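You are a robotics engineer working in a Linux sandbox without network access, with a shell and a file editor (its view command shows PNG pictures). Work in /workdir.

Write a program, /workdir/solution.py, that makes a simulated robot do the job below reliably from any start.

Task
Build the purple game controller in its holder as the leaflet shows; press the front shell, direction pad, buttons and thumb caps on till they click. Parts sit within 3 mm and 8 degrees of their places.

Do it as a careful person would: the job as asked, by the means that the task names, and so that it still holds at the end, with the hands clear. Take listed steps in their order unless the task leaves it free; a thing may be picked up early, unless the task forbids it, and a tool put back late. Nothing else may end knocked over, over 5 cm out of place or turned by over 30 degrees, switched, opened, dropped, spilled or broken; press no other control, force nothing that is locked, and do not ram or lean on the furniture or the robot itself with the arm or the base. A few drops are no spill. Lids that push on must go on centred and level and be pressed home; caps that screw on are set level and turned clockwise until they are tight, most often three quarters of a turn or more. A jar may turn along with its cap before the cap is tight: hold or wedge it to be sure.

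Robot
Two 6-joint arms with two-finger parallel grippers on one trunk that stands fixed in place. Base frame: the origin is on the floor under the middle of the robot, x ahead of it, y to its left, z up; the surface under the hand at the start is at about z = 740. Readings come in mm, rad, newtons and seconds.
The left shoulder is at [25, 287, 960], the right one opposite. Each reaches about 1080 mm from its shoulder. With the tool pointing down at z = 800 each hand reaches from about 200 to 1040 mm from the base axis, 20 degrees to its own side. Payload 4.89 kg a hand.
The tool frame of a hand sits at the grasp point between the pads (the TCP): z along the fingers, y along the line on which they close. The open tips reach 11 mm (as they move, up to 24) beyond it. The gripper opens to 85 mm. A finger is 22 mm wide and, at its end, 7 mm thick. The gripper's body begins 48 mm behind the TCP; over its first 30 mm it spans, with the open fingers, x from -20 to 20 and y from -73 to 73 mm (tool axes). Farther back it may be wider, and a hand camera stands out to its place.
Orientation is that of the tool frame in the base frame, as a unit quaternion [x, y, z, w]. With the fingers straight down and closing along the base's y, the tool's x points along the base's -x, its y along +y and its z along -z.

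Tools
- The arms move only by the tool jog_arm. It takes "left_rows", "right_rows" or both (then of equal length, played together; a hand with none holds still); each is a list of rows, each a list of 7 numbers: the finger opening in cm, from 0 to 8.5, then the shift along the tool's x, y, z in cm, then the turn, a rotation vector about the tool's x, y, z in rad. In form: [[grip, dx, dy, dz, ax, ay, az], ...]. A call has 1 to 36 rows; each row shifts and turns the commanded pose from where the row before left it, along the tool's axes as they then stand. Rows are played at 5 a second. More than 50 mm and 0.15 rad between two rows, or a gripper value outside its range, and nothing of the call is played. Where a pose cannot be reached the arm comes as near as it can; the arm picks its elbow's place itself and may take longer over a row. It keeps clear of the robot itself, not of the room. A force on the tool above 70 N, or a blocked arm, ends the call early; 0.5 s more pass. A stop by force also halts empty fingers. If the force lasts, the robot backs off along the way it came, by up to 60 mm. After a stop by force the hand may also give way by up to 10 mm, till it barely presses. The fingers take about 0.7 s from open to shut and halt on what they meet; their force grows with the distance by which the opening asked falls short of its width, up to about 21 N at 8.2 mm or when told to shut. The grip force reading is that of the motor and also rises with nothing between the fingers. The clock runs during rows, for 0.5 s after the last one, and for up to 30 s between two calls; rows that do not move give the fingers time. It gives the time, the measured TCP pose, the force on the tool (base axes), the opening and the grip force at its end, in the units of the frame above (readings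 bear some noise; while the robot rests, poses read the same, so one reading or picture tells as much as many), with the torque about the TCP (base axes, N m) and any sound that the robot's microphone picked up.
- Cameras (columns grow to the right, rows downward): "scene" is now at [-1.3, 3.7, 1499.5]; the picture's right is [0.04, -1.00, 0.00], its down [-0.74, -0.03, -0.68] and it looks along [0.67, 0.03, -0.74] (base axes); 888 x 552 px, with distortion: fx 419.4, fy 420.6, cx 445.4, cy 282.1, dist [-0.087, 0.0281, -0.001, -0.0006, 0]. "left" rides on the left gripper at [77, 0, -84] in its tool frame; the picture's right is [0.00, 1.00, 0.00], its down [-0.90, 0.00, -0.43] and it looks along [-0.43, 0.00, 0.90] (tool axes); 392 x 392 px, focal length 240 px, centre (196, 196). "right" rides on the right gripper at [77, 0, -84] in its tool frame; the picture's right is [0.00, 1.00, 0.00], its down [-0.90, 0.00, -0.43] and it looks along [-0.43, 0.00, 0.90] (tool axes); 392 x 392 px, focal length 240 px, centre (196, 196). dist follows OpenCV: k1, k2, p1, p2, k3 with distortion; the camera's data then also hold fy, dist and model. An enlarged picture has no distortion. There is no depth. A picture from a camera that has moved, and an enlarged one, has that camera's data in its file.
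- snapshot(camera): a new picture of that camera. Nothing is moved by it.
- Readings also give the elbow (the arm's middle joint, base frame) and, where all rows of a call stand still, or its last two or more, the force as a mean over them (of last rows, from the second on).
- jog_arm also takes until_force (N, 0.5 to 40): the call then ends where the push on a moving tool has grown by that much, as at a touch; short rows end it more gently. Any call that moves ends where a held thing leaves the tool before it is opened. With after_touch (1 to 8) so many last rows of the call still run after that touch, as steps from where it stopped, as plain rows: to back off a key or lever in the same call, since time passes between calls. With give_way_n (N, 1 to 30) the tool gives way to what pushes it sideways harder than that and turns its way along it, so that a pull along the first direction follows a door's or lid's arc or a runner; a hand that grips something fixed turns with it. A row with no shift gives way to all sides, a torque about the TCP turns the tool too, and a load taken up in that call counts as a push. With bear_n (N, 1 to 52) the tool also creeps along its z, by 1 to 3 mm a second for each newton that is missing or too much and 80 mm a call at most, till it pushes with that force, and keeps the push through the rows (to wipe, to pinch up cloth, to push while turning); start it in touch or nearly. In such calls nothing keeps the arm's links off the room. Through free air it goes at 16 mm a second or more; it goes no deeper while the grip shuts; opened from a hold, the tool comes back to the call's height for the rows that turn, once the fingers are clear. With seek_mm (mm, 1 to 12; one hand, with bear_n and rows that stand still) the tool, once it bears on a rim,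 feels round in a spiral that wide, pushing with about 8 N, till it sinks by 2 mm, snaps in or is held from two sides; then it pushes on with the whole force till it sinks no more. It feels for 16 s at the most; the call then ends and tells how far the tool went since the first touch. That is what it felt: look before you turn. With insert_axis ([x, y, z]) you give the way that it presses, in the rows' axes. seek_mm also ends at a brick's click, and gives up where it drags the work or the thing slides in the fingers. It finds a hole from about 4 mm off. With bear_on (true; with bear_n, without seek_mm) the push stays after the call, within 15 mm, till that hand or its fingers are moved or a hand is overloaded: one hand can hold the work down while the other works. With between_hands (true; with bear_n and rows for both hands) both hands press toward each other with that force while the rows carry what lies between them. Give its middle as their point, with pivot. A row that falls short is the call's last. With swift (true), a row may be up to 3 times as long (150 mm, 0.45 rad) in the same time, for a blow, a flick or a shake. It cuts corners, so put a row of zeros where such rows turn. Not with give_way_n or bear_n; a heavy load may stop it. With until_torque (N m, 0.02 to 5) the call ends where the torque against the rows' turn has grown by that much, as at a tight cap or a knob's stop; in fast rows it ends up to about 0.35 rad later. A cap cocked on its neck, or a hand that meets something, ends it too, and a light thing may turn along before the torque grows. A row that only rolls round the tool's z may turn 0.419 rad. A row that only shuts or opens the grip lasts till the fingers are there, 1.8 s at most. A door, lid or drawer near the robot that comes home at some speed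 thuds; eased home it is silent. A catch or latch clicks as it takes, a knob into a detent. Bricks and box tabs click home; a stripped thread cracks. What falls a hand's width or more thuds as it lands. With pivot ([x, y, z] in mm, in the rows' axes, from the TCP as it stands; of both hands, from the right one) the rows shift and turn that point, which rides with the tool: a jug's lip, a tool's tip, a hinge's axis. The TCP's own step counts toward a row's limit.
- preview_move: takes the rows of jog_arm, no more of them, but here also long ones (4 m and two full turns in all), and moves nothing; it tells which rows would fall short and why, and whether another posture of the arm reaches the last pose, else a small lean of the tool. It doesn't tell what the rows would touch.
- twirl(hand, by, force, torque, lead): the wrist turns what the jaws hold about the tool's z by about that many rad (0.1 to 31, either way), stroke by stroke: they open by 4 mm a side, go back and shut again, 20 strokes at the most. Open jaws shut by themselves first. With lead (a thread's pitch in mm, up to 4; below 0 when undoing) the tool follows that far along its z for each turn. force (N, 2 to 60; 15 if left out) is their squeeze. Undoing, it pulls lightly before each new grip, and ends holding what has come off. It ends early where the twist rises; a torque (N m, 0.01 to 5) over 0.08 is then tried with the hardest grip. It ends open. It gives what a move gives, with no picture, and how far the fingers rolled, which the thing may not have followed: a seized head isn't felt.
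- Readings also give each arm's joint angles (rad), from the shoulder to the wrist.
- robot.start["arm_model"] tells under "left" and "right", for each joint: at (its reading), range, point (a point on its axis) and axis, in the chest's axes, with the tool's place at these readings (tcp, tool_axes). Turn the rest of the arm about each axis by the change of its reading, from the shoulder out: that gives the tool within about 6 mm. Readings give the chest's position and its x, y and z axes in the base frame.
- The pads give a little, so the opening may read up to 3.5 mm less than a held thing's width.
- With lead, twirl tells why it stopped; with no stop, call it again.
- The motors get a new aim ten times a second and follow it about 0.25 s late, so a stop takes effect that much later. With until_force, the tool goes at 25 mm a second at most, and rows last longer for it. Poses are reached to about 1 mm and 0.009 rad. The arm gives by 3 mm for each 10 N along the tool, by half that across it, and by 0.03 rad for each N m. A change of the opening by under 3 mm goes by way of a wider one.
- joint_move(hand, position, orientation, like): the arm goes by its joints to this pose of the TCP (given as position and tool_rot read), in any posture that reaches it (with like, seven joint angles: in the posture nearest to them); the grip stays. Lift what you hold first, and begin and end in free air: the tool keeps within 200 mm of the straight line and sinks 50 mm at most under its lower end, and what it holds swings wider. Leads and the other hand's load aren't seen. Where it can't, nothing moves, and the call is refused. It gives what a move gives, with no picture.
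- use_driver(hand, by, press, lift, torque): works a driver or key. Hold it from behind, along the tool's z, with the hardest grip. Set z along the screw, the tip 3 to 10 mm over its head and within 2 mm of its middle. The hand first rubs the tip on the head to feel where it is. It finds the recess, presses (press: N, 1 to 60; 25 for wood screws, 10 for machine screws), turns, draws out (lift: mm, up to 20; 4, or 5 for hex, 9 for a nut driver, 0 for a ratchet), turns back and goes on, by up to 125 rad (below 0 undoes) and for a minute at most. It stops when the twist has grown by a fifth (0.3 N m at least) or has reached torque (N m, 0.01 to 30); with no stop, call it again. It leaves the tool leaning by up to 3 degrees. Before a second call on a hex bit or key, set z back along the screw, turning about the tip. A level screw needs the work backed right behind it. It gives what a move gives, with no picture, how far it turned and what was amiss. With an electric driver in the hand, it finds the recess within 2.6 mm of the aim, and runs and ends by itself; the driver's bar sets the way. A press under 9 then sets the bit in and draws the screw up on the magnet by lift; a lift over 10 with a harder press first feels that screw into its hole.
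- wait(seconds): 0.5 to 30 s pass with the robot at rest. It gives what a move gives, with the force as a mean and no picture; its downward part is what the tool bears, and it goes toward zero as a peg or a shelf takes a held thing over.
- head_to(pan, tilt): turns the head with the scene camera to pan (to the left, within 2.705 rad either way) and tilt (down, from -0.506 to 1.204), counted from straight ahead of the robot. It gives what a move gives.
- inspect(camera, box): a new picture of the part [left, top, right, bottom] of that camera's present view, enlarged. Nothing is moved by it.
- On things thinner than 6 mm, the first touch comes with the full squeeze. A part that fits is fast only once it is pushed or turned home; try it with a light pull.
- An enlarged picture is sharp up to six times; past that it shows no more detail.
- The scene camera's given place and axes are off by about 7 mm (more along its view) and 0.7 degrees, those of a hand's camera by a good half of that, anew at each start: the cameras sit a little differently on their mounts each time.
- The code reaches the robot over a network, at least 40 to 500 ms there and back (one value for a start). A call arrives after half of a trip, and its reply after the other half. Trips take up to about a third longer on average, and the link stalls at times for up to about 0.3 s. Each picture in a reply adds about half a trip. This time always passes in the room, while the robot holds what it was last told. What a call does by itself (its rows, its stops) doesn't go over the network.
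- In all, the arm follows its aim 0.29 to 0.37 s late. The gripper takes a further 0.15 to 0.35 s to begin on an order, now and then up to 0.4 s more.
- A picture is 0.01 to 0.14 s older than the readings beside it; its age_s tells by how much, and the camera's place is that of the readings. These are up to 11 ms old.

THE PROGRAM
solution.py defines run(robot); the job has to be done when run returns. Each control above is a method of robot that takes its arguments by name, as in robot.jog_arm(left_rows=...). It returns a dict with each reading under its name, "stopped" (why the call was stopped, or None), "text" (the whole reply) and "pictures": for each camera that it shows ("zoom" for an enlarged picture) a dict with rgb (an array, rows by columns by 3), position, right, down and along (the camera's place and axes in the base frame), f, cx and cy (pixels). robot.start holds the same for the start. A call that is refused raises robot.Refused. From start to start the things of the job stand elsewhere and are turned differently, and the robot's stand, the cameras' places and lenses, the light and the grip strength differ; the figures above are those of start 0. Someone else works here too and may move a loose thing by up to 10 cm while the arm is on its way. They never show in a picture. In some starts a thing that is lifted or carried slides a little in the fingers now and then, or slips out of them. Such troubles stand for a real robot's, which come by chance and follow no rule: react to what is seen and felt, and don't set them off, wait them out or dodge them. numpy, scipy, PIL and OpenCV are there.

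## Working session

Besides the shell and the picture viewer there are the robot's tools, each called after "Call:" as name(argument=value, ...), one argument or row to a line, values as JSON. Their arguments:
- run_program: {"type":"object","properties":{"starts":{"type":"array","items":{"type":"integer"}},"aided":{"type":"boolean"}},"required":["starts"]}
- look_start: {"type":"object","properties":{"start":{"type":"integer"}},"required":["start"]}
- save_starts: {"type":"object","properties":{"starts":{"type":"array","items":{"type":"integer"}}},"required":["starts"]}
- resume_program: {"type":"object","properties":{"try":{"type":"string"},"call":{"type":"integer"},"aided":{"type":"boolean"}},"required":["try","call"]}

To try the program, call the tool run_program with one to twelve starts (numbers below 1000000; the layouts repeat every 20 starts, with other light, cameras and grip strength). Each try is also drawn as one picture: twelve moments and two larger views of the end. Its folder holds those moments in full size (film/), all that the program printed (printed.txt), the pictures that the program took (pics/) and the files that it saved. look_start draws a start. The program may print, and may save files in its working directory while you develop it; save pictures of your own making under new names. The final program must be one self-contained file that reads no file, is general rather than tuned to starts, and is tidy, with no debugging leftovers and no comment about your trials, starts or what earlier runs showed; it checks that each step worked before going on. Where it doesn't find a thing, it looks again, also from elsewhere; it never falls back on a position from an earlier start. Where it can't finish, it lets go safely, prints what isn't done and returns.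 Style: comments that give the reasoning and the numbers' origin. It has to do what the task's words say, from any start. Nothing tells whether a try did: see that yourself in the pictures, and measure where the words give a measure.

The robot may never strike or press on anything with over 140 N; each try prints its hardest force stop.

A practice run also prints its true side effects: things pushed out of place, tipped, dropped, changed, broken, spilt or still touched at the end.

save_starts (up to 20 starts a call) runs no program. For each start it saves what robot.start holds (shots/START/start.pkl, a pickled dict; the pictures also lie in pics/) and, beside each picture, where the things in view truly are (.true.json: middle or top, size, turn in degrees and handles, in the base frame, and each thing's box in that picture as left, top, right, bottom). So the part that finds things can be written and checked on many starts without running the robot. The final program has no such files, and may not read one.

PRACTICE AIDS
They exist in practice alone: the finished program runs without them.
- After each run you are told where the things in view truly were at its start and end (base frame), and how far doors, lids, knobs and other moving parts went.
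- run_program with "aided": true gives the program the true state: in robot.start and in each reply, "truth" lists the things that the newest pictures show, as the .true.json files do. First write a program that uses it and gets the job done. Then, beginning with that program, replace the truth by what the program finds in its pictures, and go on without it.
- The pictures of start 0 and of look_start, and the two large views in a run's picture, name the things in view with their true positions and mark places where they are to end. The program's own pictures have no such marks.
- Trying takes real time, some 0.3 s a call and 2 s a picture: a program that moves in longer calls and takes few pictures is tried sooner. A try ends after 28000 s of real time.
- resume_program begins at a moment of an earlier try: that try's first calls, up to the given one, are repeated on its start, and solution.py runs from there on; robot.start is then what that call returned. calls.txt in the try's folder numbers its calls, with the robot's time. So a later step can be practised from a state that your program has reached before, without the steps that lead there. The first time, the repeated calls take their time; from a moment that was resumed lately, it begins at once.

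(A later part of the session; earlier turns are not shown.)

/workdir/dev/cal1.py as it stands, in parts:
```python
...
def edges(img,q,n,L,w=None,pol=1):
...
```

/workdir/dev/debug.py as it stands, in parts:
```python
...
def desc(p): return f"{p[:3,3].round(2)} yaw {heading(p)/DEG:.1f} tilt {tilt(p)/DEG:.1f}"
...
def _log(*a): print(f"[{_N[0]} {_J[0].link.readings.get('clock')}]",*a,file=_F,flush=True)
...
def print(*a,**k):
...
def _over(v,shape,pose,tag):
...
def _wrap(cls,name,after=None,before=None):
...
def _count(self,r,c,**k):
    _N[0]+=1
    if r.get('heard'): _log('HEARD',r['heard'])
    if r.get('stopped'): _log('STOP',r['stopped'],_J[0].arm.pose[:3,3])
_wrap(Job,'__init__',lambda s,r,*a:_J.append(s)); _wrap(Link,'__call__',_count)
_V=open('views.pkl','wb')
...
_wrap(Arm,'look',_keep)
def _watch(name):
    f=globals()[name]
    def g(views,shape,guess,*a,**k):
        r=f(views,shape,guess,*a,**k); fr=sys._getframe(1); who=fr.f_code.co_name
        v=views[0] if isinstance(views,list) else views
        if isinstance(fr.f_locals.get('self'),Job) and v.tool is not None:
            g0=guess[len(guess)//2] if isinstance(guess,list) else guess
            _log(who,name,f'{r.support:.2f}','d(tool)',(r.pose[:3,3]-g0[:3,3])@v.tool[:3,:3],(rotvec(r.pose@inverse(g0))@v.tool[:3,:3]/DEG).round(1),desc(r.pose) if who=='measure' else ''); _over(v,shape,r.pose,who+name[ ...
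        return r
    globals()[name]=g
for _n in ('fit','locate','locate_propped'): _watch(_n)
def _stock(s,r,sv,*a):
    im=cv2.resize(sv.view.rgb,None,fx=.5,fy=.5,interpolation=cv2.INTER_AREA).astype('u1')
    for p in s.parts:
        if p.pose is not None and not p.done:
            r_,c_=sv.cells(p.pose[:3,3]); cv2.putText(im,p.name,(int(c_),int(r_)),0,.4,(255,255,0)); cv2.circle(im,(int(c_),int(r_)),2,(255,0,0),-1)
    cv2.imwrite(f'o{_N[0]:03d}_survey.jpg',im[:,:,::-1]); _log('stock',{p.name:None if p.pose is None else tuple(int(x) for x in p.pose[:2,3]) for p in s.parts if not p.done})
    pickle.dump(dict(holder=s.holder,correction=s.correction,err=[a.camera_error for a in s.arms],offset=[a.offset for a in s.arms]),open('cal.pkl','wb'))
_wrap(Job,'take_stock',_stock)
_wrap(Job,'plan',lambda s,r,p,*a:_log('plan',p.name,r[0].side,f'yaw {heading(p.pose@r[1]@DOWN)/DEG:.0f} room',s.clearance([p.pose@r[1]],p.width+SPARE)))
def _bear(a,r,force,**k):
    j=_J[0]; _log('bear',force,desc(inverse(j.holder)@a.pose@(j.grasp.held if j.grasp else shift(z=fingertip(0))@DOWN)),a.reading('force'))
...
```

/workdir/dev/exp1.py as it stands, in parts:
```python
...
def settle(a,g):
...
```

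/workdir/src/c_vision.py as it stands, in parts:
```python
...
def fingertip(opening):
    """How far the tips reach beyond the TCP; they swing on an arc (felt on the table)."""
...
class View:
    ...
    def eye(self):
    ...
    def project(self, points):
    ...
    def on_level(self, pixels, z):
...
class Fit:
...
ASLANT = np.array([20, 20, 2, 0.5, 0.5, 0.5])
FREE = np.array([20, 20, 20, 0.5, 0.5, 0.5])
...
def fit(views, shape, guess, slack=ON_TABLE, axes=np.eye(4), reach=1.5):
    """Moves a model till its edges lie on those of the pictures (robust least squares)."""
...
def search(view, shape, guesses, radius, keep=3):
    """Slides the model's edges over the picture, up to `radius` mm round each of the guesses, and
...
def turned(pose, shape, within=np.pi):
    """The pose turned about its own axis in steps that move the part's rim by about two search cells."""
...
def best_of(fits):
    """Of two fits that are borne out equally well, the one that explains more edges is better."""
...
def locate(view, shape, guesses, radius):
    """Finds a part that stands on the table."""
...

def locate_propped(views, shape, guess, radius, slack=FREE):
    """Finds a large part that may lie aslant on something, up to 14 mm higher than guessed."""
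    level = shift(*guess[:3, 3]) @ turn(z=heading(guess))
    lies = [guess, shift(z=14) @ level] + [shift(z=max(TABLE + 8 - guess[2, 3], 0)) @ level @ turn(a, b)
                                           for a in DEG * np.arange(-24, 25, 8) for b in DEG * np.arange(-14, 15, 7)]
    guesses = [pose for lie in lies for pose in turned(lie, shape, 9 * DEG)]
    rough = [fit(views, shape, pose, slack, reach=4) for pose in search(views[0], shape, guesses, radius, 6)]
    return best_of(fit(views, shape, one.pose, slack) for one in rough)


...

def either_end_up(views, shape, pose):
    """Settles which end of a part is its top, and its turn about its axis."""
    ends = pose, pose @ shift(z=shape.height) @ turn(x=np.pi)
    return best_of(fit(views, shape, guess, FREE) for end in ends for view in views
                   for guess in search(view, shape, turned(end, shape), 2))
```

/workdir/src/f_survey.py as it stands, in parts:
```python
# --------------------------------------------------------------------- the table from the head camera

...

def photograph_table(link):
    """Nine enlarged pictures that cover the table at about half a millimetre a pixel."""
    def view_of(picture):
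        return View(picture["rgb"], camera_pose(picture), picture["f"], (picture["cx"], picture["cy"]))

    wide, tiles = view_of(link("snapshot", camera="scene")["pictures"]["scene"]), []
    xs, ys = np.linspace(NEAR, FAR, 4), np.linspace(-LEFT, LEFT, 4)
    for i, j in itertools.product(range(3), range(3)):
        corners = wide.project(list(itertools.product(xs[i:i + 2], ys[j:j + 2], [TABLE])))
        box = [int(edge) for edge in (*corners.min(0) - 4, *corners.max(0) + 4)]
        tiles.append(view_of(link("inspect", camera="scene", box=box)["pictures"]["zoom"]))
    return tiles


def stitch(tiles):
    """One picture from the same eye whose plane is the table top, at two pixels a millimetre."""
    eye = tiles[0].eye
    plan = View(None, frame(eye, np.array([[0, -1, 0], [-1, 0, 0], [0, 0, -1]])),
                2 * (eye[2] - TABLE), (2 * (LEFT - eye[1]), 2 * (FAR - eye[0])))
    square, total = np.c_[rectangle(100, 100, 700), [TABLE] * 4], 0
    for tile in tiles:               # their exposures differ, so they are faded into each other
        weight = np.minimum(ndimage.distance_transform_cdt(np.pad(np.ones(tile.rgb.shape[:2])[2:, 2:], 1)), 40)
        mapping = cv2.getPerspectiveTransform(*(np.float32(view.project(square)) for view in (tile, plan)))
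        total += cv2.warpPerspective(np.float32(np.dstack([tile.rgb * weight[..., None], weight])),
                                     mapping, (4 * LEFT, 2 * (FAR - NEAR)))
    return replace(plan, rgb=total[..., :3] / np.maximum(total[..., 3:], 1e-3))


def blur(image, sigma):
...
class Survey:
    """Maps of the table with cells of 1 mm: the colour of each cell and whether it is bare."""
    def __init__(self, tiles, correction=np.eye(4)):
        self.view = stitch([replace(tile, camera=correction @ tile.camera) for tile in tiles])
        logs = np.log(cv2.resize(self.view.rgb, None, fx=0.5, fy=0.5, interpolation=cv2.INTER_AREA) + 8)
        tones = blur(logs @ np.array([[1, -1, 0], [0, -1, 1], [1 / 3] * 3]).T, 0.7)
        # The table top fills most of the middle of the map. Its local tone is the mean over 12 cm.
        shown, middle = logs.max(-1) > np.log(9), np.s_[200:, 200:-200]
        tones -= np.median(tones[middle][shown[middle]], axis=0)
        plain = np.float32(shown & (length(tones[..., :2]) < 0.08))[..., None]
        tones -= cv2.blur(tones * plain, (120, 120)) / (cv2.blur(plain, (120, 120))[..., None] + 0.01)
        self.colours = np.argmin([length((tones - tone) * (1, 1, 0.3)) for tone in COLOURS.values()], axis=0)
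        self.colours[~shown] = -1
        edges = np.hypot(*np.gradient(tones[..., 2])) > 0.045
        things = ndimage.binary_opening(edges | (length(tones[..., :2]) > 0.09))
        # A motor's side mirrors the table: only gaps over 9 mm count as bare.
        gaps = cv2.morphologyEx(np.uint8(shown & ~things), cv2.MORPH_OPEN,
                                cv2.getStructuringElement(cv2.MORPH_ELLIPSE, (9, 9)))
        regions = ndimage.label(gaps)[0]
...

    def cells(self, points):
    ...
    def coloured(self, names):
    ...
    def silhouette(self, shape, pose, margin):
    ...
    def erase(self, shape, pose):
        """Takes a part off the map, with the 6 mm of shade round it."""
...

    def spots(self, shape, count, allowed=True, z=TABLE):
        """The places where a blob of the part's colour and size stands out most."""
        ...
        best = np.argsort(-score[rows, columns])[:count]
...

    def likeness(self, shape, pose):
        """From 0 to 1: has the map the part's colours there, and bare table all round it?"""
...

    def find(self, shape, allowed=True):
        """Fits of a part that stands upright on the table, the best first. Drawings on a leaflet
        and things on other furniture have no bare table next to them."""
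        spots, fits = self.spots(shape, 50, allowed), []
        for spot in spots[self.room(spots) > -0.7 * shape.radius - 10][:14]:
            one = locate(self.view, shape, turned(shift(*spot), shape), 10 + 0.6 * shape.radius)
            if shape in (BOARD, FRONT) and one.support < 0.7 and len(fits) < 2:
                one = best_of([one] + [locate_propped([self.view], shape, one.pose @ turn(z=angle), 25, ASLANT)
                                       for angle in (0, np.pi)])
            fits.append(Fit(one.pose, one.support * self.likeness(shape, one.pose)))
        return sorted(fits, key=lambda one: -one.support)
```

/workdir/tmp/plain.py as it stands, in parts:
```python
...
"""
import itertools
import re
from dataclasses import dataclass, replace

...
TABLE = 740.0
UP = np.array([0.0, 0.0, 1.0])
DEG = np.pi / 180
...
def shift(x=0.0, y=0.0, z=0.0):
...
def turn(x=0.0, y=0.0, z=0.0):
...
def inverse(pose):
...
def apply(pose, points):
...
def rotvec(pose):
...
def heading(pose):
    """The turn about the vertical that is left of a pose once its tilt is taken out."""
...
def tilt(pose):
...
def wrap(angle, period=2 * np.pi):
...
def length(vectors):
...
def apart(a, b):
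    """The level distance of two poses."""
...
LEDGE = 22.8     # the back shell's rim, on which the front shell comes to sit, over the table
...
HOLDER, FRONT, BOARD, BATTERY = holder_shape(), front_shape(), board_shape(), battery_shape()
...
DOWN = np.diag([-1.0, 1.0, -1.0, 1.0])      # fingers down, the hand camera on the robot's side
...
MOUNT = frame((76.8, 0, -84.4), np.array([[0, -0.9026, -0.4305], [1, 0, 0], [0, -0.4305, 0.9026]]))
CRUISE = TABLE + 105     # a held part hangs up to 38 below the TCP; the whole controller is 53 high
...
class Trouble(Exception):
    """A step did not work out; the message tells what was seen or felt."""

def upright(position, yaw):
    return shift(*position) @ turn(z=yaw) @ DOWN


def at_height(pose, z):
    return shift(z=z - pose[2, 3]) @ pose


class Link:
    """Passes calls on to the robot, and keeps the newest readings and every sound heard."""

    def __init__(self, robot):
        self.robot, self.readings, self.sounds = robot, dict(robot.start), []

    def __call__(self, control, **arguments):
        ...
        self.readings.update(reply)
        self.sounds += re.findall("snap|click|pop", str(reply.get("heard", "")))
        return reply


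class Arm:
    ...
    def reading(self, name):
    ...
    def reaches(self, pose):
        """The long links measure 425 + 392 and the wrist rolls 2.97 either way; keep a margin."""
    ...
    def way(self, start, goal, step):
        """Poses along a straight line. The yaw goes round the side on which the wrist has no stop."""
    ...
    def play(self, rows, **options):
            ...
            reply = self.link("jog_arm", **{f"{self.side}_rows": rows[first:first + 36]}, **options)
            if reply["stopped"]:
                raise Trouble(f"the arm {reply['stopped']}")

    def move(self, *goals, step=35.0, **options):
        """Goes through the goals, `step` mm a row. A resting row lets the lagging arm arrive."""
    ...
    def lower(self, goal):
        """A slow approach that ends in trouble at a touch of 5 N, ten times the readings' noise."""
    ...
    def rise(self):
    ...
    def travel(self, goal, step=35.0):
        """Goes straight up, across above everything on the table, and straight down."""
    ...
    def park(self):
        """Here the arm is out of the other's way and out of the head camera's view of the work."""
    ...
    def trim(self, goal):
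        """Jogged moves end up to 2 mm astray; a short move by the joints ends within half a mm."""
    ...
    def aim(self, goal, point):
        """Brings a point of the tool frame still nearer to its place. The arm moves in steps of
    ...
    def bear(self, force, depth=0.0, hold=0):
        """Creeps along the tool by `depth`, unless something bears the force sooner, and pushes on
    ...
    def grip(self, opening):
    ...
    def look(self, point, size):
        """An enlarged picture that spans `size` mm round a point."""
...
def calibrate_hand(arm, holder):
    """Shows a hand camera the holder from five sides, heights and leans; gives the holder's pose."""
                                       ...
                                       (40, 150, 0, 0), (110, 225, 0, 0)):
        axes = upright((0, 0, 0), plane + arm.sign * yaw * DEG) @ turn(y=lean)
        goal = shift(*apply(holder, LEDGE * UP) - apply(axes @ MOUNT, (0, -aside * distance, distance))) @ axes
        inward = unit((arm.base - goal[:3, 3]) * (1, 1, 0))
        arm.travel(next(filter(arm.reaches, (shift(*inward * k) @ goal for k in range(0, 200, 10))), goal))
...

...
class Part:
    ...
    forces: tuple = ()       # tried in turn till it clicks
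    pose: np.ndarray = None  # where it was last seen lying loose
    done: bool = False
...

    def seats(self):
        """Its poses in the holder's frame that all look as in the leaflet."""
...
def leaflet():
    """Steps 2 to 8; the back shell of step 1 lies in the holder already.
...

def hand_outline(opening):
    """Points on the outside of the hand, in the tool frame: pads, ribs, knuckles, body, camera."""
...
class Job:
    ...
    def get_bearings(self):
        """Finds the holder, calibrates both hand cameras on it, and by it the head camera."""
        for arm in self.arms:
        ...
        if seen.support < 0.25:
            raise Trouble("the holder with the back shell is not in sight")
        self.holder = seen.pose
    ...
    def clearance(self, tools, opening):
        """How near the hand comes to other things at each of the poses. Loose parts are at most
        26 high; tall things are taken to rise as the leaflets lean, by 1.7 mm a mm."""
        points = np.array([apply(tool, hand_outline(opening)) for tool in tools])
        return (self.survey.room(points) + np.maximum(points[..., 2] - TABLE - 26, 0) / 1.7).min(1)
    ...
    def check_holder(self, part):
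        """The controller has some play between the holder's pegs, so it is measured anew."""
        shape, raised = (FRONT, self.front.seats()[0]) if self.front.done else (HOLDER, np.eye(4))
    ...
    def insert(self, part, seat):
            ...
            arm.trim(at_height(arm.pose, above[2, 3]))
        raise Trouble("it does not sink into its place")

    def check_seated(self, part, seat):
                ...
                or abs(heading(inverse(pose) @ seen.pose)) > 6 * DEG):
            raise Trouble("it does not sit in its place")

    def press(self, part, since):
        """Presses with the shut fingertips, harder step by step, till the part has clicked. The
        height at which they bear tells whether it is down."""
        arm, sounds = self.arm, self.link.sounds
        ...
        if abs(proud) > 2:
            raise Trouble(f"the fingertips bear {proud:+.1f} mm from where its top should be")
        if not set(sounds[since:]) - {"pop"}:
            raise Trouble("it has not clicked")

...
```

```bash
cd /workdir && python3 - <<'E'
p='src/a_base.py'; s=open(p).read()
s=s.replace("import itertools\nimport re\n","import itertools\nfrom contextlib import suppress\n").replace("import dataclass, replace","import dataclass, field, replace")
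open(p,'w').write(s)

p='src/d_arm.py'; s=open(p).read()
s=s.replace('''def upright(position''','''class Touch(Trouble):
    """A guarded move has met something."""


def upright(position''')
s=s.replace('''def at_height(pose, z):
    return shift(z=z - pose[2, 3]) @ pose
''','''def at_height(pose, z):
    return shift(z=z - pose[2, 3]) @ pose


def facing(point, yaw, lean, distance, aside=0.0):
    """The tool's pose from which its camera looks at a point."""
    axes = upright((0, 0, 0), yaw) @ turn(y=lean)
    return shift(*point - apply(axes @ MOUNT, (0, -aside * distance, distance))) @ axes
''')
s=s.replace('''keeps the newest readings and every sound heard."""''','''keeps the newest readings and what has been heard."""''')
s=s.replace('''        self.robot, self.readings, self.sounds = robot, dict(robot.start), []
''','''        self.robot, self.readings = robot, dict(robot.start)
        self.clicked = False         # a part has snapped in
        self.popped = False          # a part has come off again
''')
s=s.replace('''        self.sounds += re.findall("snap|click|pop", str(reply.get("heard", "")))
''','''        heard = str(reply.get("heard"))
        self.clicked |= "snap" in heard or "click" in heard
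        self.popped |= "pop" in heard
''')
s=s.replace('''            if reply["stopped"]:
                raise Trouble(f"the arm {reply['stopped']}")

    def move''','''            if "as much as was asked" in str(reply["stopped"]):
                raise Touch("the hand met something on its way")
            if reply["stopped"]:
                raise Trouble(f"the arm {reply['stopped']}")

    def move''')
open(p,'w').write(s)

p='src/e_calib.py'; s=open(p).read()
s=s.replace('''        axes = upright((0, 0, 0), plane + arm.sign * yaw * DEG) @ turn(y=lean)
        goal = shift(*apply(holder, LEDGE * UP) - apply(axes @ MOUNT, (0, -aside * distance, distance))) @ axes
''','''        goal = facing(apply(holder, LEDGE * UP), plane + arm.sign * yaw * DEG, lean, distance, aside)
''')
open(p,'w').write(s)

p='src/f_survey.py'; s=open(p).read()
s=s.replace("the table from the head camera","-------------- the whole table")
s=s.replace('''def photograph_table(link):''','''def pictures_from_head(link):''')
s=s.replace('''def stitch(tiles):''','''def pictures_from_hand(arm):
    """The same from a hand that is held high, with its camera looking straight down."""
    below = np.array([640, arm.sign * 130, TABLE])
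    arm.opening = 85
    arm.travel(facing(below, 0, 25.5 * DEG, 480))
    return [arm.look(below + (x, y, 0), 290) for x, y in itertools.product((-250, 0, 250), repeat=2)]


def stitch(tiles):''')
s=s.replace('''        self.colours = np.argmin(''','''        self.tones = tones
        self.colours = np.argmin(''')
a=s.index('    def spots(self'); b=s.index('    def likeness')
s=s[:a]+'''    def spots(self, shape, allowed):
        """The places where a blob of the part's colour and size stands out, the clearest first."""
        mask, size = self.coloured(shape.patches[0][0]) & allowed, min(0.7 * shape.radius, 25)
        mask = cv2.morphologyEx(np.uint8(mask), cv2.MORPH_CLOSE, np.ones((int(shape.height) | 1, 1)))
        score = blur(mask, size) - 1.25 * blur(mask, 2 * size)       # a straight border gives none
        peaks = (score == ndimage.maximum_filter(score, int(3 * size))) & (score > 0.04)
        rows, columns = np.nonzero(np.pad(peaks[5:-5, 5:-5], 5))
        best = np.argsort(-score[rows, columns])
        return self.view.on_level(2 * np.c_[columns[best], rows[best]], TABLE + shape.height / 2)

    def lone_spots(self, shape, allowed):
        """Drawings on a leaflet and things on other furniture have no bare table next to them."""
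        spots = self.spots(shape, allowed)
        return spots[self.room(spots) > -0.7 * shape.radius - 10]

'''+s[b:]
a=s.index('    def find(self')
s=s[:a]+'''    def find(self, shape, allowed=True):
        """Fits of a part that lies right side up on the table, the best first."""
        fits = []
        for spot in self.lone_spots(shape, allowed)[:14] - shape.middle:
            one = locate(self.view, shape, turned(shift(*spot), shape), 10 + 0.6 * shape.radius)
            if shape in (BOARD, FRONT) and one.support < 0.75 and len(fits) < 2:
                one = best_of([one, locate_propped([self.view], shape, one.pose, ASLANT)])
            fits.append(Fit(one.pose, one.support * self.likeness(shape, one.pose)))
        return sorted(fits, key=lambda one: -one.support)


'''
open(p,'w').write(s)

p='src/c_vision.py'; s=open(p).read()
a=s.index('def locate_propped'); b=s.index('def either_end_up')
s=s[:a]+'''def settle(views, shape, guesses, slack, reach):
    """The best pose that grows out of some rough guesses."""
    rough = [fit(views, shape, guess, slack, reach=reach) for guess in guesses]
    return best_of(fit(views, shape, one.pose, slack) for one in rough)


def locate_propped(views, shape, guess, slack=FREE):
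    """Finds a large part that may lie aslant on something, or up to 14 mm higher than guessed. It is
    so wide that one close picture shows its height and tilt. The guess may be end for end."""
    level = shift(*guess[:2, 3], max(guess[2, 3], TABLE + 8)) @ turn(z=heading(guess))
    lies = [guess, shift(z=6) @ level] + [level @ turn(a * DEG, b * DEG)
                                          for a in range(-24, 25, 8) for b in range(-14, 15, 7)]
    guesses = [pose for lie in lies for end in (0, np.pi)
               for pose in turned(lie @ turn(z=end), shape, 9 * DEG)]
    return settle(views, shape, search(views[0], shape, guesses, 25, keep=6), slack, reach=4)


def locate_fallen(views, shape, middles):
    """Finds a small part in any attitude, with its middle near one of the given points."""
    spins = np.arange(0, shape.period or 1, min(shape.period / 2, np.pi / 2) or 1)
    lies = turned(np.eye(4), shape) + turned(turn(x=np.pi), shape)
    for lean, spin in itertools.product(np.arange(1, 8) * np.pi / 8, spins):
        yaws = np.linspace(0, 2 * np.pi, round(20 * np.sin(lean)), endpoint=False)
        lies += [turn(z=yaw) @ turn(x=lean) @ turn(z=spin) for yaw in yaws]
    guesses = []
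    for view, middle in itertools.product(views, middles):
        poses = [shift(*middle) @ lie @ shift(*-shape.middle) for lie in lies]
        guesses += search(view, shape, poses, 12, keep=8)
    return settle(views, shape, guesses, FREE, reach=2.5)


'''+s[b:]
open(p,'w').write(s)

p='src/g_parts.py'; s=open(p).read()
a=s.index('    pose: np.ndarray = None'); b=s.index('    def seats(self)')
s=s[:a]+'''    pose: np.ndarray = None  # where it was last seen or put
    blocked: list = field(default_factory=list)      # tool poses that the hand could not get to
    done: bool = False

    @property
    def centre(self):
        return apply(self.pose, self.shape.middle)

'''+s[b:]
s=s.replace('''def hand_outline(opening):''','''# ------------------------------------------------------------------------------------------- grasps

@dataclass(eq=False)
class Grasp:
    part: Part
    held: np.ndarray         # the part's pose in the tool frame
    width: float
    lean: float = None       # for a fallen part: how the tool leans when it puts it down again

    @property
    def tool(self):
        return self.part.pose @ inverse(self.held)


def grasps_for(part):
    if tilt(part.pose) > (35 if part.shape.large else 12) * DEG:
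        return list(righting_grasps(part))
    above = shift(*part.middle, part.tips + fingertip(part.width))
    return [Grasp(part, inverse(above @ turn(z=angle * DEG) @ DOWN), part.width) for angle in part.angles]


def righting_grasps(part):
    """A fallen part is gripped with the hand leaning toward its top, and put down with the hand
    leaning the other way. At 33 degrees to the camera's side and 47 to the other, the hand still
    clears the loose parts; the part tips over the last 10 degrees by itself. One that is upside down
    needs two such turns. Where there is no room to lean, it is first carried to a bare spot."""
    points, axes, depth = apply(part.pose, part.shape.edges["at"]), part.pose[:3, :3], 2.5
    sides = [(np.cos(angle), np.sin(angle), 0)
             for angle in np.linspace(0, 2 * np.pi, 2 * len(part.angles), endpoint=False)]
    sides = np.array(sides + [UP, -UP]) @ axes.T
    leans = np.array([(0, 0), (47, -33), (-33, 47)]) * min(tilt(part.pose) / 80, DEG)
    for side in sides[abs(sides[:, 2]) < abs(sides[:, 2]).min() + 0.1]:
        level = upright(part.centre, np.arctan2(-side[0], side[1]))
        width = np.ptp(points @ level[:3, 1])
        for before, after in leans:
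            # The pads reach `depth` past its middle, and their lower corner stays 1 mm above its foot.
            room = part.centre[2] - points[:, 2].min() - 1 - depth * np.cos(before)
            along = np.sign(before) * (11 - np.clip(room / max(abs(np.sin(before)), 0.01), 3, 16))
            tool = level @ turn(y=before) @ shift(along, 0, depth - fingertip(width))
            held = inverse(tool) @ part.pose
            gain = tilt(part.pose) - tilt(DOWN @ turn(y=after) @ held)
            if width < 70 and gain > 0.8 * abs(after - before) - 0.01:
                yield Grasp(part, held, width, after)


def hand_outline(opening):''')
open(p,'w').write(s)
E
cat > src/h_job.py <<'E'
# ---------------------------------------------------------------------------- where the things are

class Bench:
    """Knows where the holder and the parts are, and looks again where it does not."""

    def __init__(self, robot):
        self.link = Link(robot)
        self.arms = [Arm(self.link, side) for side in ("left", "right")]
        self.arm = self.arms[0]      # the one at work; the other is parked
        self.parts = leaflet()
        self.tumbled = set()         # the kinds of parts of which one has fallen
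        self.holder = None
        self.correction = np.eye(4)  # of the head camera's pose
        self.survey = self.first_survey = None

    def use(self, arm):
        if arm is not self.arm:
            self.arm.park()
        self.arm = arm
        return arm

    def get_bearings(self):
        """Finds the holder, calibrates both hand cameras on it, and by it the head camera."""
        for arm in self.arms:
            arm.park()
        self.link("head_to", pan=0.0, tilt=0.85)
        tiles = pictures_from_head(self.link)
        survey = Survey(tiles)
        seen = best_of(survey.find(HOLDER))
        for arm in self.arms:
            if seen.support < 0.25:
                seen = best_of(Survey(pictures_from_hand(self.use(arm))).find(HOLDER))
        if seen.support < 0.25:
            raise Trouble("the holder with the back shell is not in sight")
        self.holder = seen.pose
        for arm in reversed(self.arms):
            self.holder = calibrate_hand(self.use(arm), self.holder)
        seen = locate(survey.view, HOLDER, turned(self.holder, HOLDER, 5 * DEG), 70)
        seen = fit([survey.view], HOLDER, seen.pose, np.array([20, 20, 10, 0.008, 0.008, 0.1]), reach=3)
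        self.correction = self.holder @ inverse(seen.pose)
        self.survey = self.first_survey = Survey(tiles, self.correction)
        self.take_stock(self.survey)
        return True

    def over_holder(self, points):
        return (abs(apply(inverse(self.holder), points)[..., :2] - (0, 2.8)) < (100, 66)).all(-1)

    def clearance(self, tools, opening):
        """How near the hand comes to other things at each of the poses. Loose parts are at most
        26 high; tall things are taken to rise as the leaflets lean, by 1.7 mm a mm. Over the holder
        the models of what is built there tell it better than the map does."""
        points = np.array([apply(tool, hand_outline(opening)) for tool in tools])
        rooms = self.survey.room(points) + np.maximum(points[..., 2] - TABLE - 26, 0) / 1.7
        built = [(HOLDER, self.holder)] + [(part.shape, part.pose) for part in self.parts if part.done]
        tops = np.concatenate([apply(pose, shape.edges["at"][::1 if shape.large else 9])
                               for shape, pose in built])
        over = self.over_holder(points)
        rooms[over] = length(np.maximum(points[over, None] - tops, (-np.inf, -np.inf, 0))).min(1) - 3
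        return rooms.min(1)

    def take_stock(self, survey):
        """Gives each loose part its place. The better of two fits on one spot has it. Of two like
        parts the earlier counts as missing, so that a fallen one is sought before work goes on."""
        loose = [part for part in reversed(self.parts) if not part.done]
        taken = survey.silhouette(HOLDER, self.holder, 0)
        fits = [(one, shape) for shape in {part.shape for part in loose}
                for one in survey.find(shape, ~taken)]
        for part in loose:
            part.pose = None
        for one, shape in sorted(fits, key=lambda pair: -pair[0].support):
            part = next((part for part in loose if part.shape is shape and part.pose is None), None)
            if part and one.support > 0.2 and not taken[survey.cells(apply(one.pose, shape.middle))]:
                part.pose = one.pose
                taken |= survey.silhouette(shape, one.pose, 2)

    def look_over_table(self, arm):
        """A new survey with that arm's camera, or with the head's if no arm is given."""
        if arm:
            survey = Survey(pictures_from_hand(self.use(arm)))
        else:
            self.arm.park()
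            survey = self.survey = Survey(pictures_from_head(self.link), self.correction)
        self.take_stock(survey)
        return survey

    def others(self, part):
        return [other for other in self.parts if other is not part and other.pose is not None]

    def suspects(self, survey, part):
        """Where a fallen part may be: at blobs of its colour that no other part explains, first at
        those that were not there in the beginning. For each it gives places of the part's middle
        along the line of sight, since on the holder it may lie at any height."""
        shape, free = part.shape, np.ones_like(survey.bare)
        for other in self.others(part):
            if not other.shape.large:
                free &= ~survey.silhouette(other.shape, other.pose, 1)
        if survey is self.survey:
            changed = length(blur(survey.tones - self.first_survey.tones, 1)) > 0.15
        else:
            changed = survey.silhouette(HOLDER, self.holder, 10)
        spots = [*survey.spots(shape, free & changed)[:4], *survey.lone_spots(shape, free)[:3]]
        for k, spot in enumerate(spots):
            if all(length(spot - earlier) > 10 for earlier in spots[:k]):
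                ray = np.array([survey.view.on_level(survey.view.project(spot), TABLE + z)
                                for z in (20, 32, 45)])
                yield np.vstack([spot, ray[self.over_holder(ray)]])

    def measure(self, part, grasp):
        """A close look from above the grasp: someone may have moved the part meanwhile."""
        shape = part.shape
        self.arm.opening = grasp.width + SPARE
        self.arm.travel(at_height(grasp.tool, max(part.pose[2, 3] + 60, TABLE + 72)))
        view = self.arm.look(part.centre, 2 * shape.radius + 30)
        level = shift(*part.pose[:2, 3], TABLE)
        seen = locate(view, shape, turned(level, shape), 10 + shape.radius / 4)
        if shape.large:
            propped = locate_propped([view], shape, part.pose)
            if propped.support > seen.support + 0.1 or propped.pose[2, 3] > TABLE + 2:
                seen = best_of([seen, propped])
        if seen.support > SURE:
            part.pose = seen.pose
            return True
        return seen.support > SURE / 2 and self.examine(part, [apply(seen.pose, shape.middle)])

    def look_from(self, point, size, leans, merit):
        """A picture from the clear side whose line of sight has the most merit."""
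        arm = self.arm
        poses = [facing(point, yaw * DEG, lean * DEG, 175)
                 for yaw in range(-120, 121, 15) for lean in leans]
        poses = [pose for pose in poses if arm.reaches(pose)]
        merits = [merit((pose @ MOUNT)[:3, 2]) - abs(heading(pose @ DOWN)) / 20 + min(room - 5, 0) / 10
                  for pose, room in zip(poses, self.clearance(poses, 85))]
        arm.opening = 85
        arm.travel(poses[np.argmax(merits)])
        return arm.look(point, size)

    def examine(self, part, middles):
        """Finds a part, however it lies, from two pictures taken from different sides. A third
        one, square to its axis, shows which end is the top."""
        shape, point = part.shape, np.mean(middles, axis=0)
        arms = [arm for arm in self.arms if arm.reaches(facing(point, 0, 0, 175))]
        if not arms:
            return False
        self.use(max(arms, key=lambda arm: arm.sign * point[1] + 150 * (arm is self.arm)))
        size = 2 * shape.radius + 35 + length(middles[-1] - middles[0])
        first = self.look_from(point, size, [0], lambda sight: -abs(sight[1] + 0.28))
        views = [first, self.look_from(point, size, [0], lambda sight: min(length(sight - first.camera[:3, 2]), 0.55))]
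        if shape.large:
            flat = best_of(locate(first, shape, turned(shift(*middle - shape.middle), shape), 45)
                           for middle in middles)
            seen = locate_propped(views, shape, flat.pose)
        else:
            seen = locate_fallen(views, shape, middles)
            if seen.support > LIKELY - 0.1:
                axis, point = seen.pose[:3, 2], apply(seen.pose, shape.middle)
                views.append(self.look_from(point, 2 * shape.radius + 25, [0, -25, -45],
                                            lambda sight: -abs(sight @ axis) - sight[2] / 5))
                seen = either_end_up(views, shape, seen.pose)
        point = apply(seen.pose, shape.middle)
        if seen.support < LIKELY or any(length(point - other.centre) < 7 for other in self.others(part)):
            return False
        part.pose = seen.pose
        if tilt(seen.pose) < 5 * DEG and seen.pose[2, 3] < TABLE + 2.5:
            part.pose = fit(views, shape, shift(*point[:2], TABLE) @ turn(z=heading(seen.pose))).pose
        return True


# ------------------------------------------------------------------------------------------ the job

SPARE = 10       # the fingers open by this much more than the part is wide
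TRIES = 10       # for each part; turning one over takes two or three of them
SURE, LIKELY = 0.66, 0.52    # a true fit has a support of 0.7 to 0.95; one on something else, to 0.5
# Where a part that met a rim is offered next, in the tool's axes. The places have 0.5 mm of play,
# and the camera is least sure along the tool's x, the way it looks.
SECOND_TRIES = [(0.6, 0), (-0.6, 0), (0, 0.7), (0, -0.7), (1.2, 0), (-1.2, 0),
                (0.8, 0.8), (-0.8, -0.8), (0.8, -0.8), (-0.8, 0.8)]


class Job(Bench):
    def __init__(self, robot):
        super().__init__(robot)
        self.front = next(part for part in self.parts if part.shape is FRONT)
        self.grasp = None

    # ------------------------------------------------------------------------------------- finding

    def find(self, part):
        """Looks where the part was last seen, then over the table with one camera after another."""
        if part.pose is not None and not self.uncover(part) and self.confirm(part):
            return True
        for arm in (None, *self.arms):
            survey = self.look_over_table(arm)
            if self.uncover(part):
                survey = self.look_over_table(arm)
            if self.confirm(part) or any(self.examine(part, middles)
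                                         for middles in self.suspects(survey, part)):
                return True
        part.pose = None
        return False

    def confirm(self, part):
        """Goes to where a part should lie and measures it; tells whether it is there."""
        if part.pose is None:
            return False
        if part.shape in self.tumbled or self.over_holder(part.centre):
            return self.examine(part, [part.centre])
        arm, grasp = self.plan(part)
        return arm is not None and self.use(arm) and self.measure(part, grasp)

    def uncover(self, part):
        """Lays the board or the front shell aside if it lies on something that may be this part."""
        for cover in self.others(part):
            if cover.shape.radius > max(50, part.shape.radius) and not cover.done:
                under = self.survey.silhouette(cover.shape, cover.pose, 0)
                if part.pose is None:
                    suspect = part.shape not in self.tumbled
                else:
                    suspect = under[self.survey.cells(part.pose[:3, 3])]
                if suspect and self.confirm(cover) and cover.pose[2, 3] > TABLE + 2:
                    self.pick(cover)
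                    self.set_down()
                    return True
        return False

    # ------------------------------------------------------------------- picking up and putting down

    def seat_for(self, arm, grasp):
        """The seat that this arm reaches with this grasp and the least turn, if there is one."""
        def tool(seat):
            return self.holder @ seat @ inverse(grasp.held)

        seats = [seat for seat in grasp.part.seats() if grasp.lean is None and arm.reaches(tool(seat))]
        return min(seats, key=lambda seat: abs(heading(tool(seat) @ DOWN)), default=None)

    def plan(self, part, loyalty=1):
        """Chooses arm and grasp: above all with room for the fingers, then one that gets the part
        to its seat or rights it, then the arm that is at work already, with little turning."""
        self.survey.erase(part.shape, part.pose)
        options = []
        for grasp in grasps_for(part):
            tool = grasp.tool
            room = self.clearance([tool], grasp.width + SPARE)[0]
            merit = min(room, 0) + min(room, 8) / 4 - abs(heading(tool @ DOWN)) / 2
            merit -= 20 * sum(apart(tool, tried) < 8 and abs(tool[:3, 1] @ tried[:3, 1]) > 0.92
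                              for tried in part.blocked)
            for arm in filter(lambda arm: arm.reaches(tool), self.arms):
                useful = bool(grasp.lean) or self.seat_for(arm, grasp) is not None
                options.append((merit + 5 * useful + loyalty * (arm is self.arm)
                                + min(arm.sign * tool[1, 3] + 100, 0) / 50, arm, grasp))
        return max(options, key=lambda option: option[0], default=(0, None, None))[1:]

    def pick(self, part):
        arm, grasp = self.plan(part, loyalty=4)      # the hand that has measured it knows it best
        if arm is None:
            raise Trouble("no hand can grip it as it lies")
        goal = grasp.tool
        near = goal @ shift(z=-max(part.shape.height - part.tips, 15 * (grasp.lean is not None)) - 12)
        self.use(arm).opening = grasp.width + SPARE
        if apart(arm.pose, goal) > 25:
            arm.travel(at_height(near, CRUISE))
        arm.move(at_height(near, max(arm.pose[2, 3], near[2, 3])), near)
        part.blocked.append(goal)
        arm.lower(goal @ shift(z=-1))
        arm.trim(goal)
        held = inverse(arm.pose) @ part.pose
        grasp.held = shift(y=grasp.held[1, 3] - held[1, 3]) @ held       # the fingers centre it
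        arm.grip(max(grasp.width - 12, 0))
        self.check_grasp(grasp, within=3)
        part.blocked.pop()
        self.grasp, part.pose = grasp, None
        arm.move(shift(z=16) @ arm.pose, step=4)     # slowly, as it may have lain on something

    def check_grasp(self, grasp, within):
        """Measures the part between the fingers; it may have slid or slipped out."""
        arm, shape = self.arm, grasp.part.shape
        if abs(arm.width - grasp.width) > 3:
            raise Trouble(f"the fingers stand at {arm.width:.1f} mm, not at its {grasp.width:.1f} mm")
        if grasp.lean is None:
            view = arm.look(apply(arm.pose @ grasp.held, shape.middle), 2 * shape.radius + 20)
            seen = fit([view], shape, view.tool @ grasp.held, IN_FINGERS, view.tool)
            held = inverse(view.tool) @ seen.pose
            if seen.support < 0.33 or length(held[:3, 3] - grasp.held[:3, 3]) > within:
                raise Trouble("it does not sit in the fingers as it should")
            grasp.held = held

    def set_down(self):
        """Puts the held part on a new, bare spot that both arms reach, turned as in the leaflet."""
        arm, grasp, shape = self.arm, self.grasp, self.grasp.part.shape
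        spots = np.array(list(itertools.product(range(420, 760, 20), range(-200, 201, 20), [TABLE])))
        merits = (np.minimum(self.survey.room(spots) - shape.radius, 45)
                  + np.minimum(length((spots - arm.pose[:3, 3])[:, :2]) - 2 * shape.radius, 0)
                  - length(spots - self.holder[:3, 3]) / 30)
        leaning = DOWN @ turn(y=grasp.lean or 0)
        points = np.vstack([apply(grasp.held, shape.edges["at"]), hand_outline(grasp.width)])
        leaning = shift(*-apply(leaning @ grasp.held, shape.middle)[:2],
                        -apply(leaning, points)[:, 2].min()) @ leaning
        options = []
        for k, yaw in itertools.product(np.argsort(-merits)[:12], np.arange(-180, 180, 15) * DEG):
            tool = shift(*spots[k]) @ turn(z=yaw) @ leaning
            askew = heading(inverse(self.holder) @ tool @ grasp.held) * (grasp.lean is None)
            options.append((100 * arm.reaches(tool) + merits[k] / 4 - abs(yaw) - 3 * abs(askew) * (shape.period > 2)
                            + min(self.clearance([tool], grasp.width + SPARE)[0], 15), tool))
        goal = max(options, key=lambda option: option[0])[1]
        arm.travel(shift(z=40) @ goal, step=25)
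        with suppress(Touch):
            arm.lower(shift(z=5) @ goal)
            arm.move(shift(z=-3) @ goal, step=1, until_force=3)
        if arm.pose[2, 3] > goal[2, 3] + 12:
            self.survey.bare &= ~self.survey.silhouette(shape, goal @ grasp.held, 30)
            raise Trouble("the spot to put it down on is no longer bare")
        self.release()
        arm.rise()
        self.survey.bare &= ~self.survey.silhouette(shape, grasp.part.pose, 0)

    def release(self):
        self.grasp.part.pose = self.arm.pose @ self.grasp.held
        self.grasp = None
        self.arm.grip(self.arm.width + 7)

    def let_go(self):
        """Frees and raises the hand; what it still holds goes back on the table."""
        arm = self.arm
        if self.grasp and arm.width > arm.opening + 3:
            self.set_down()
        elif self.grasp:
            self.tumbled.add(self.grasp.part.shape)
            self.grasp = None
        if arm.pose[2, 3] < CRUISE - 5:
            if arm.width > 3:
                arm.grip(min(max(arm.opening, arm.width + 4), 85))
            arm.rise()

    # ------------------------------------------------------------------------------------- fitting

    def check_holder(self, part):
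        """The controller has some play between the holder's pegs, so it is measured anew."""
        shape, raised = (FRONT, self.front.seats()[0]) if self.front.done else (HOLDER, np.eye(4))
        point, size = ((*part.place, part.entry), 90) if self.front.done else (LEDGE * UP, 200)
        seen = fit([self.arm.look(apply(self.holder, point), size)], shape, self.holder @ raised,
                   np.array([1, 1, 1e-3, 1e-5, 1e-5, 0.005]), reach=2)
        if seen.support > 0.4:
            self.holder = seen.pose @ inverse(raised)

    def insert(self, part, seat):
        arm, grasp = self.arm, self.grasp

        def height():
            return (arm.pose @ grasp.held)[2, 3] - TABLE

        arm.travel(at_height(self.holder @ seat @ inverse(grasp.held), CRUISE), step=25)
        self.check_grasp(grasp, within=0.9)
        self.check_holder(part)
        above = at_height(self.holder @ seat, TABLE + part.entry + 3.5) @ inverse(grasp.held)
        arm.move(at_height(above, arm.pose[2, 3]), shift(z=18) @ above)
        arm.lower(shift(z=2) @ above)
        for offset in [(0, 0)] + SECOND_TRIES:
            arm.aim(above @ shift(*offset), apply(grasp.held, (*part.middle, 0)))
            arm.bear(3, depth=height() - part.release)
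            if part.inside < height() < part.entry - 0.5:
                arm.bear(4, depth=height() - part.release)
            if height() < part.inside:
                self.release()
                arm.rise()
                return
            arm.trim(at_height(arm.pose, above[2, 3]))
            self.check_grasp(grasp, within=1.2)
        raise Trouble("it does not sink into its place")

    def in_place(self, part, pose):
        """Well within the 3 mm and 8 degrees that are allowed."""
        off = inverse(self.holder @ part.seats()[0]) @ pose
        askew = abs(wrap(heading(off), part.shape.period)) if part.shape.period else 0
        return length(off[:3, 3]) < 2 and max(askew, tilt(off)) < 5 * DEG

    def check_seated(self, part):
        arm, pose = self.arm, self.holder @ part.seats()[0]
        if apart(arm.pose, pose) > 25:
            arm.travel(upright((*pose[:2, 3], CRUISE), 0))
        view = arm.look(apply(pose, part.shape.middle), 2 * part.shape.radius + 25)
        seen = locate(view, part.shape, turned(pose, part.shape, 30 * DEG), 4)
        if seen.support < LIKELY or not self.in_place(part, seen.pose):
            raise Trouble("it does not sit in its place")

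    def press(self, part):
        """Presses with the shut fingertips, harder step by step, till the part has clicked. The
        height at which they bear tells whether it is down."""
        arm = self.arm
        top = apply(self.holder @ part.seats()[0], (*part.middle, part.shape.height))
        yaw = np.clip(heading(arm.pose @ DOWN), -1.6, 1.6)
        # On the shell the fingers stand crosswise: lengthwise they would wedge between the caps.
        if part is self.front:
            top = apply(self.holder, (0, 12, top[2] - TABLE))
            yaw += wrap(heading(self.holder) - yaw, np.pi)
        above = upright(top + (fingertip(0) + 6) * UP, yaw)
        arm.rise()
        arm.opening = 0
        arm.travel(at_height(above, TABLE + 92))
        arm.grip(0)
        arm.lower(above)
        arm.trim(above)
        for number, force in enumerate(part.forces):
            arm.bear(force, depth=0 if number else 6, hold=5)
            proud = arm.pose[2, 3] - fingertip(0) - top[2]
            if number and self.link.clicked or not -3 < proud < 4.5:
                break
        arm.rise()
        if not -2 < proud < 2.4:
            raise Trouble(f"the fingertips bear {proud:+.1f} mm from where its top should be")
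        if not self.link.clicked:
            raise Trouble("it has not clicked")

    def fit_part(self, part):
        """One try. What has clicked is never pulled at. What is nowhere to be seen may have dropped
        into its place; the check at the end tells."""
        if not self.link.clicked and self.find(part) and not self.in_place(part, part.pose):
            self.pick(part)
            seat = self.seat_for(self.arm, self.grasp)
            if seat is None:         # it had fallen over, or this arm cannot take it there
                self.set_down()
                return False
            self.insert(part, seat)
        if part.forces:
            self.press(part)
        else:
            self.check_seated(part)
        part.pose, part.done = self.holder @ part.seats()[0], True
        return True

    def mend_shell(self):
        self.press(self.front)
        self.link.popped = False
        return True

    def persist(self, name, step, *arguments):
        """Tries a step till it has worked."""
        self.link.clicked = False
        for _ in range(TRIES):
            try:
                self.let_go()
                if step(*arguments):
                    print(f"{name}: done")
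                    return
            except Trouble as trouble:
                print(f"{name}: {trouble}")
        raise Trouble(f"{name}: not done in {TRIES} tries")

    def build(self):
        self.persist("finding the holder", self.get_bearings)
        for part in self.parts:
            self.persist(part.name, self.fit_part, part)
            if self.link.popped and self.front.done:
                self.persist("pressing the front shell on again", self.mend_shell)

    def withdraw(self):
        self.arm.park()
        return True


def run(robot):
    job = Job(robot)
    try:
        job.build()
    except Trouble as trouble:
        print(f"Stopped at {trouble}.")
        print("Not fitted:", ", ".join(part.name for part in job.parts if not part.done) or "nothing")
    with suppress(Trouble):
        job.persist("taking the hands away", job.withdraw)
E
sed -i 's/^FREE = np.array.*/&\nIN_FINGERS = np.array([1, 0.5, 0.1, 0.002, 0.003, 0.1])      # in the tool'"'"'s axes/' src/c_vision.py
python3 - <<'E'
p='/workdir/dev/debug.py'; s=open(p).read()
s=s.replace("_wrap(Job,'__init__'","_wrap(Bench,'__init__'").replace("_wrap(Job,'take_stock'","_wrap(Bench,'take_stock'")
a=s.index('def _watch'); b=s.index('def _stock')
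s=s[:a]+'''def _watch(name):
    f=globals()[name]
    def g(views,shape,guess,*a,**k):
        r=f(views,shape,guess,*a,**k); fr=sys._getframe(1); who=fr.f_code.co_name
        v=views[-1] if isinstance(views,list) else views
        if isinstance(fr.f_locals.get('self'),Job) and v.tool is not None:
            if who=='check_grasp': who+=str(int(fr.f_locals['within']))
            if who in('measure','examine'): _log(who,name,f'{r.support:.2f}',desc(r.pose))
            else:
                g0=guess[len(guess)//2] if isinstance(guess,list) else guess
                _log(who,name,f'{r.support:.2f}','d(tool)',(r.pose[:3,3]-g0[:3,3])@v.tool[:3,:3],(rotvec(r.pose@inverse(g0))@v.tool[:3,:3]/DEG).round(1))
            if r.support>0: _over(v,shape,r.pose,who+'_'+name)
        return r
    globals()[name]=g
for _n in ('fit','locate','locate_propped','locate_fallen','either_end_up'): _watch(_n)
'''+s[b:]
a=s.index("_wrap(Job,'plan'"); b=s.index('def _bear')
s=s[:a]+'''_wrap(Job,'plan',lambda s,r,p,**k:r[0] and _log('plan',p.name,r[0].side,f'yaw {heading(r[1].tool@DOWN)/DEG:.0f} room',s.clearance([r[1].tool],r[1].width+SPARE),'' if r[1].lean is None else f'RIGHTING {r[1].lean/DEG:.0f} w {r[1].width:.1f}'))
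_wrap(Job,'release',before=lambda s:_log('release',desc(s.arm.pose@s.grasp.held),s.arm.reading('force')))
'''+s[b:]
s=s.replace("_log('STOP',r['stopped'],","_log('STOP',r['stopped'][:70],")
open(p,'w').write(s)
E
./build.sh dev/debug.py; wc -l tmp/plain.py; python3 -m pyflakes tmp/plain.py 2>&1 | head
```

```text
1508 tmp/plain.py
python3.13: No module named pyflakes
```

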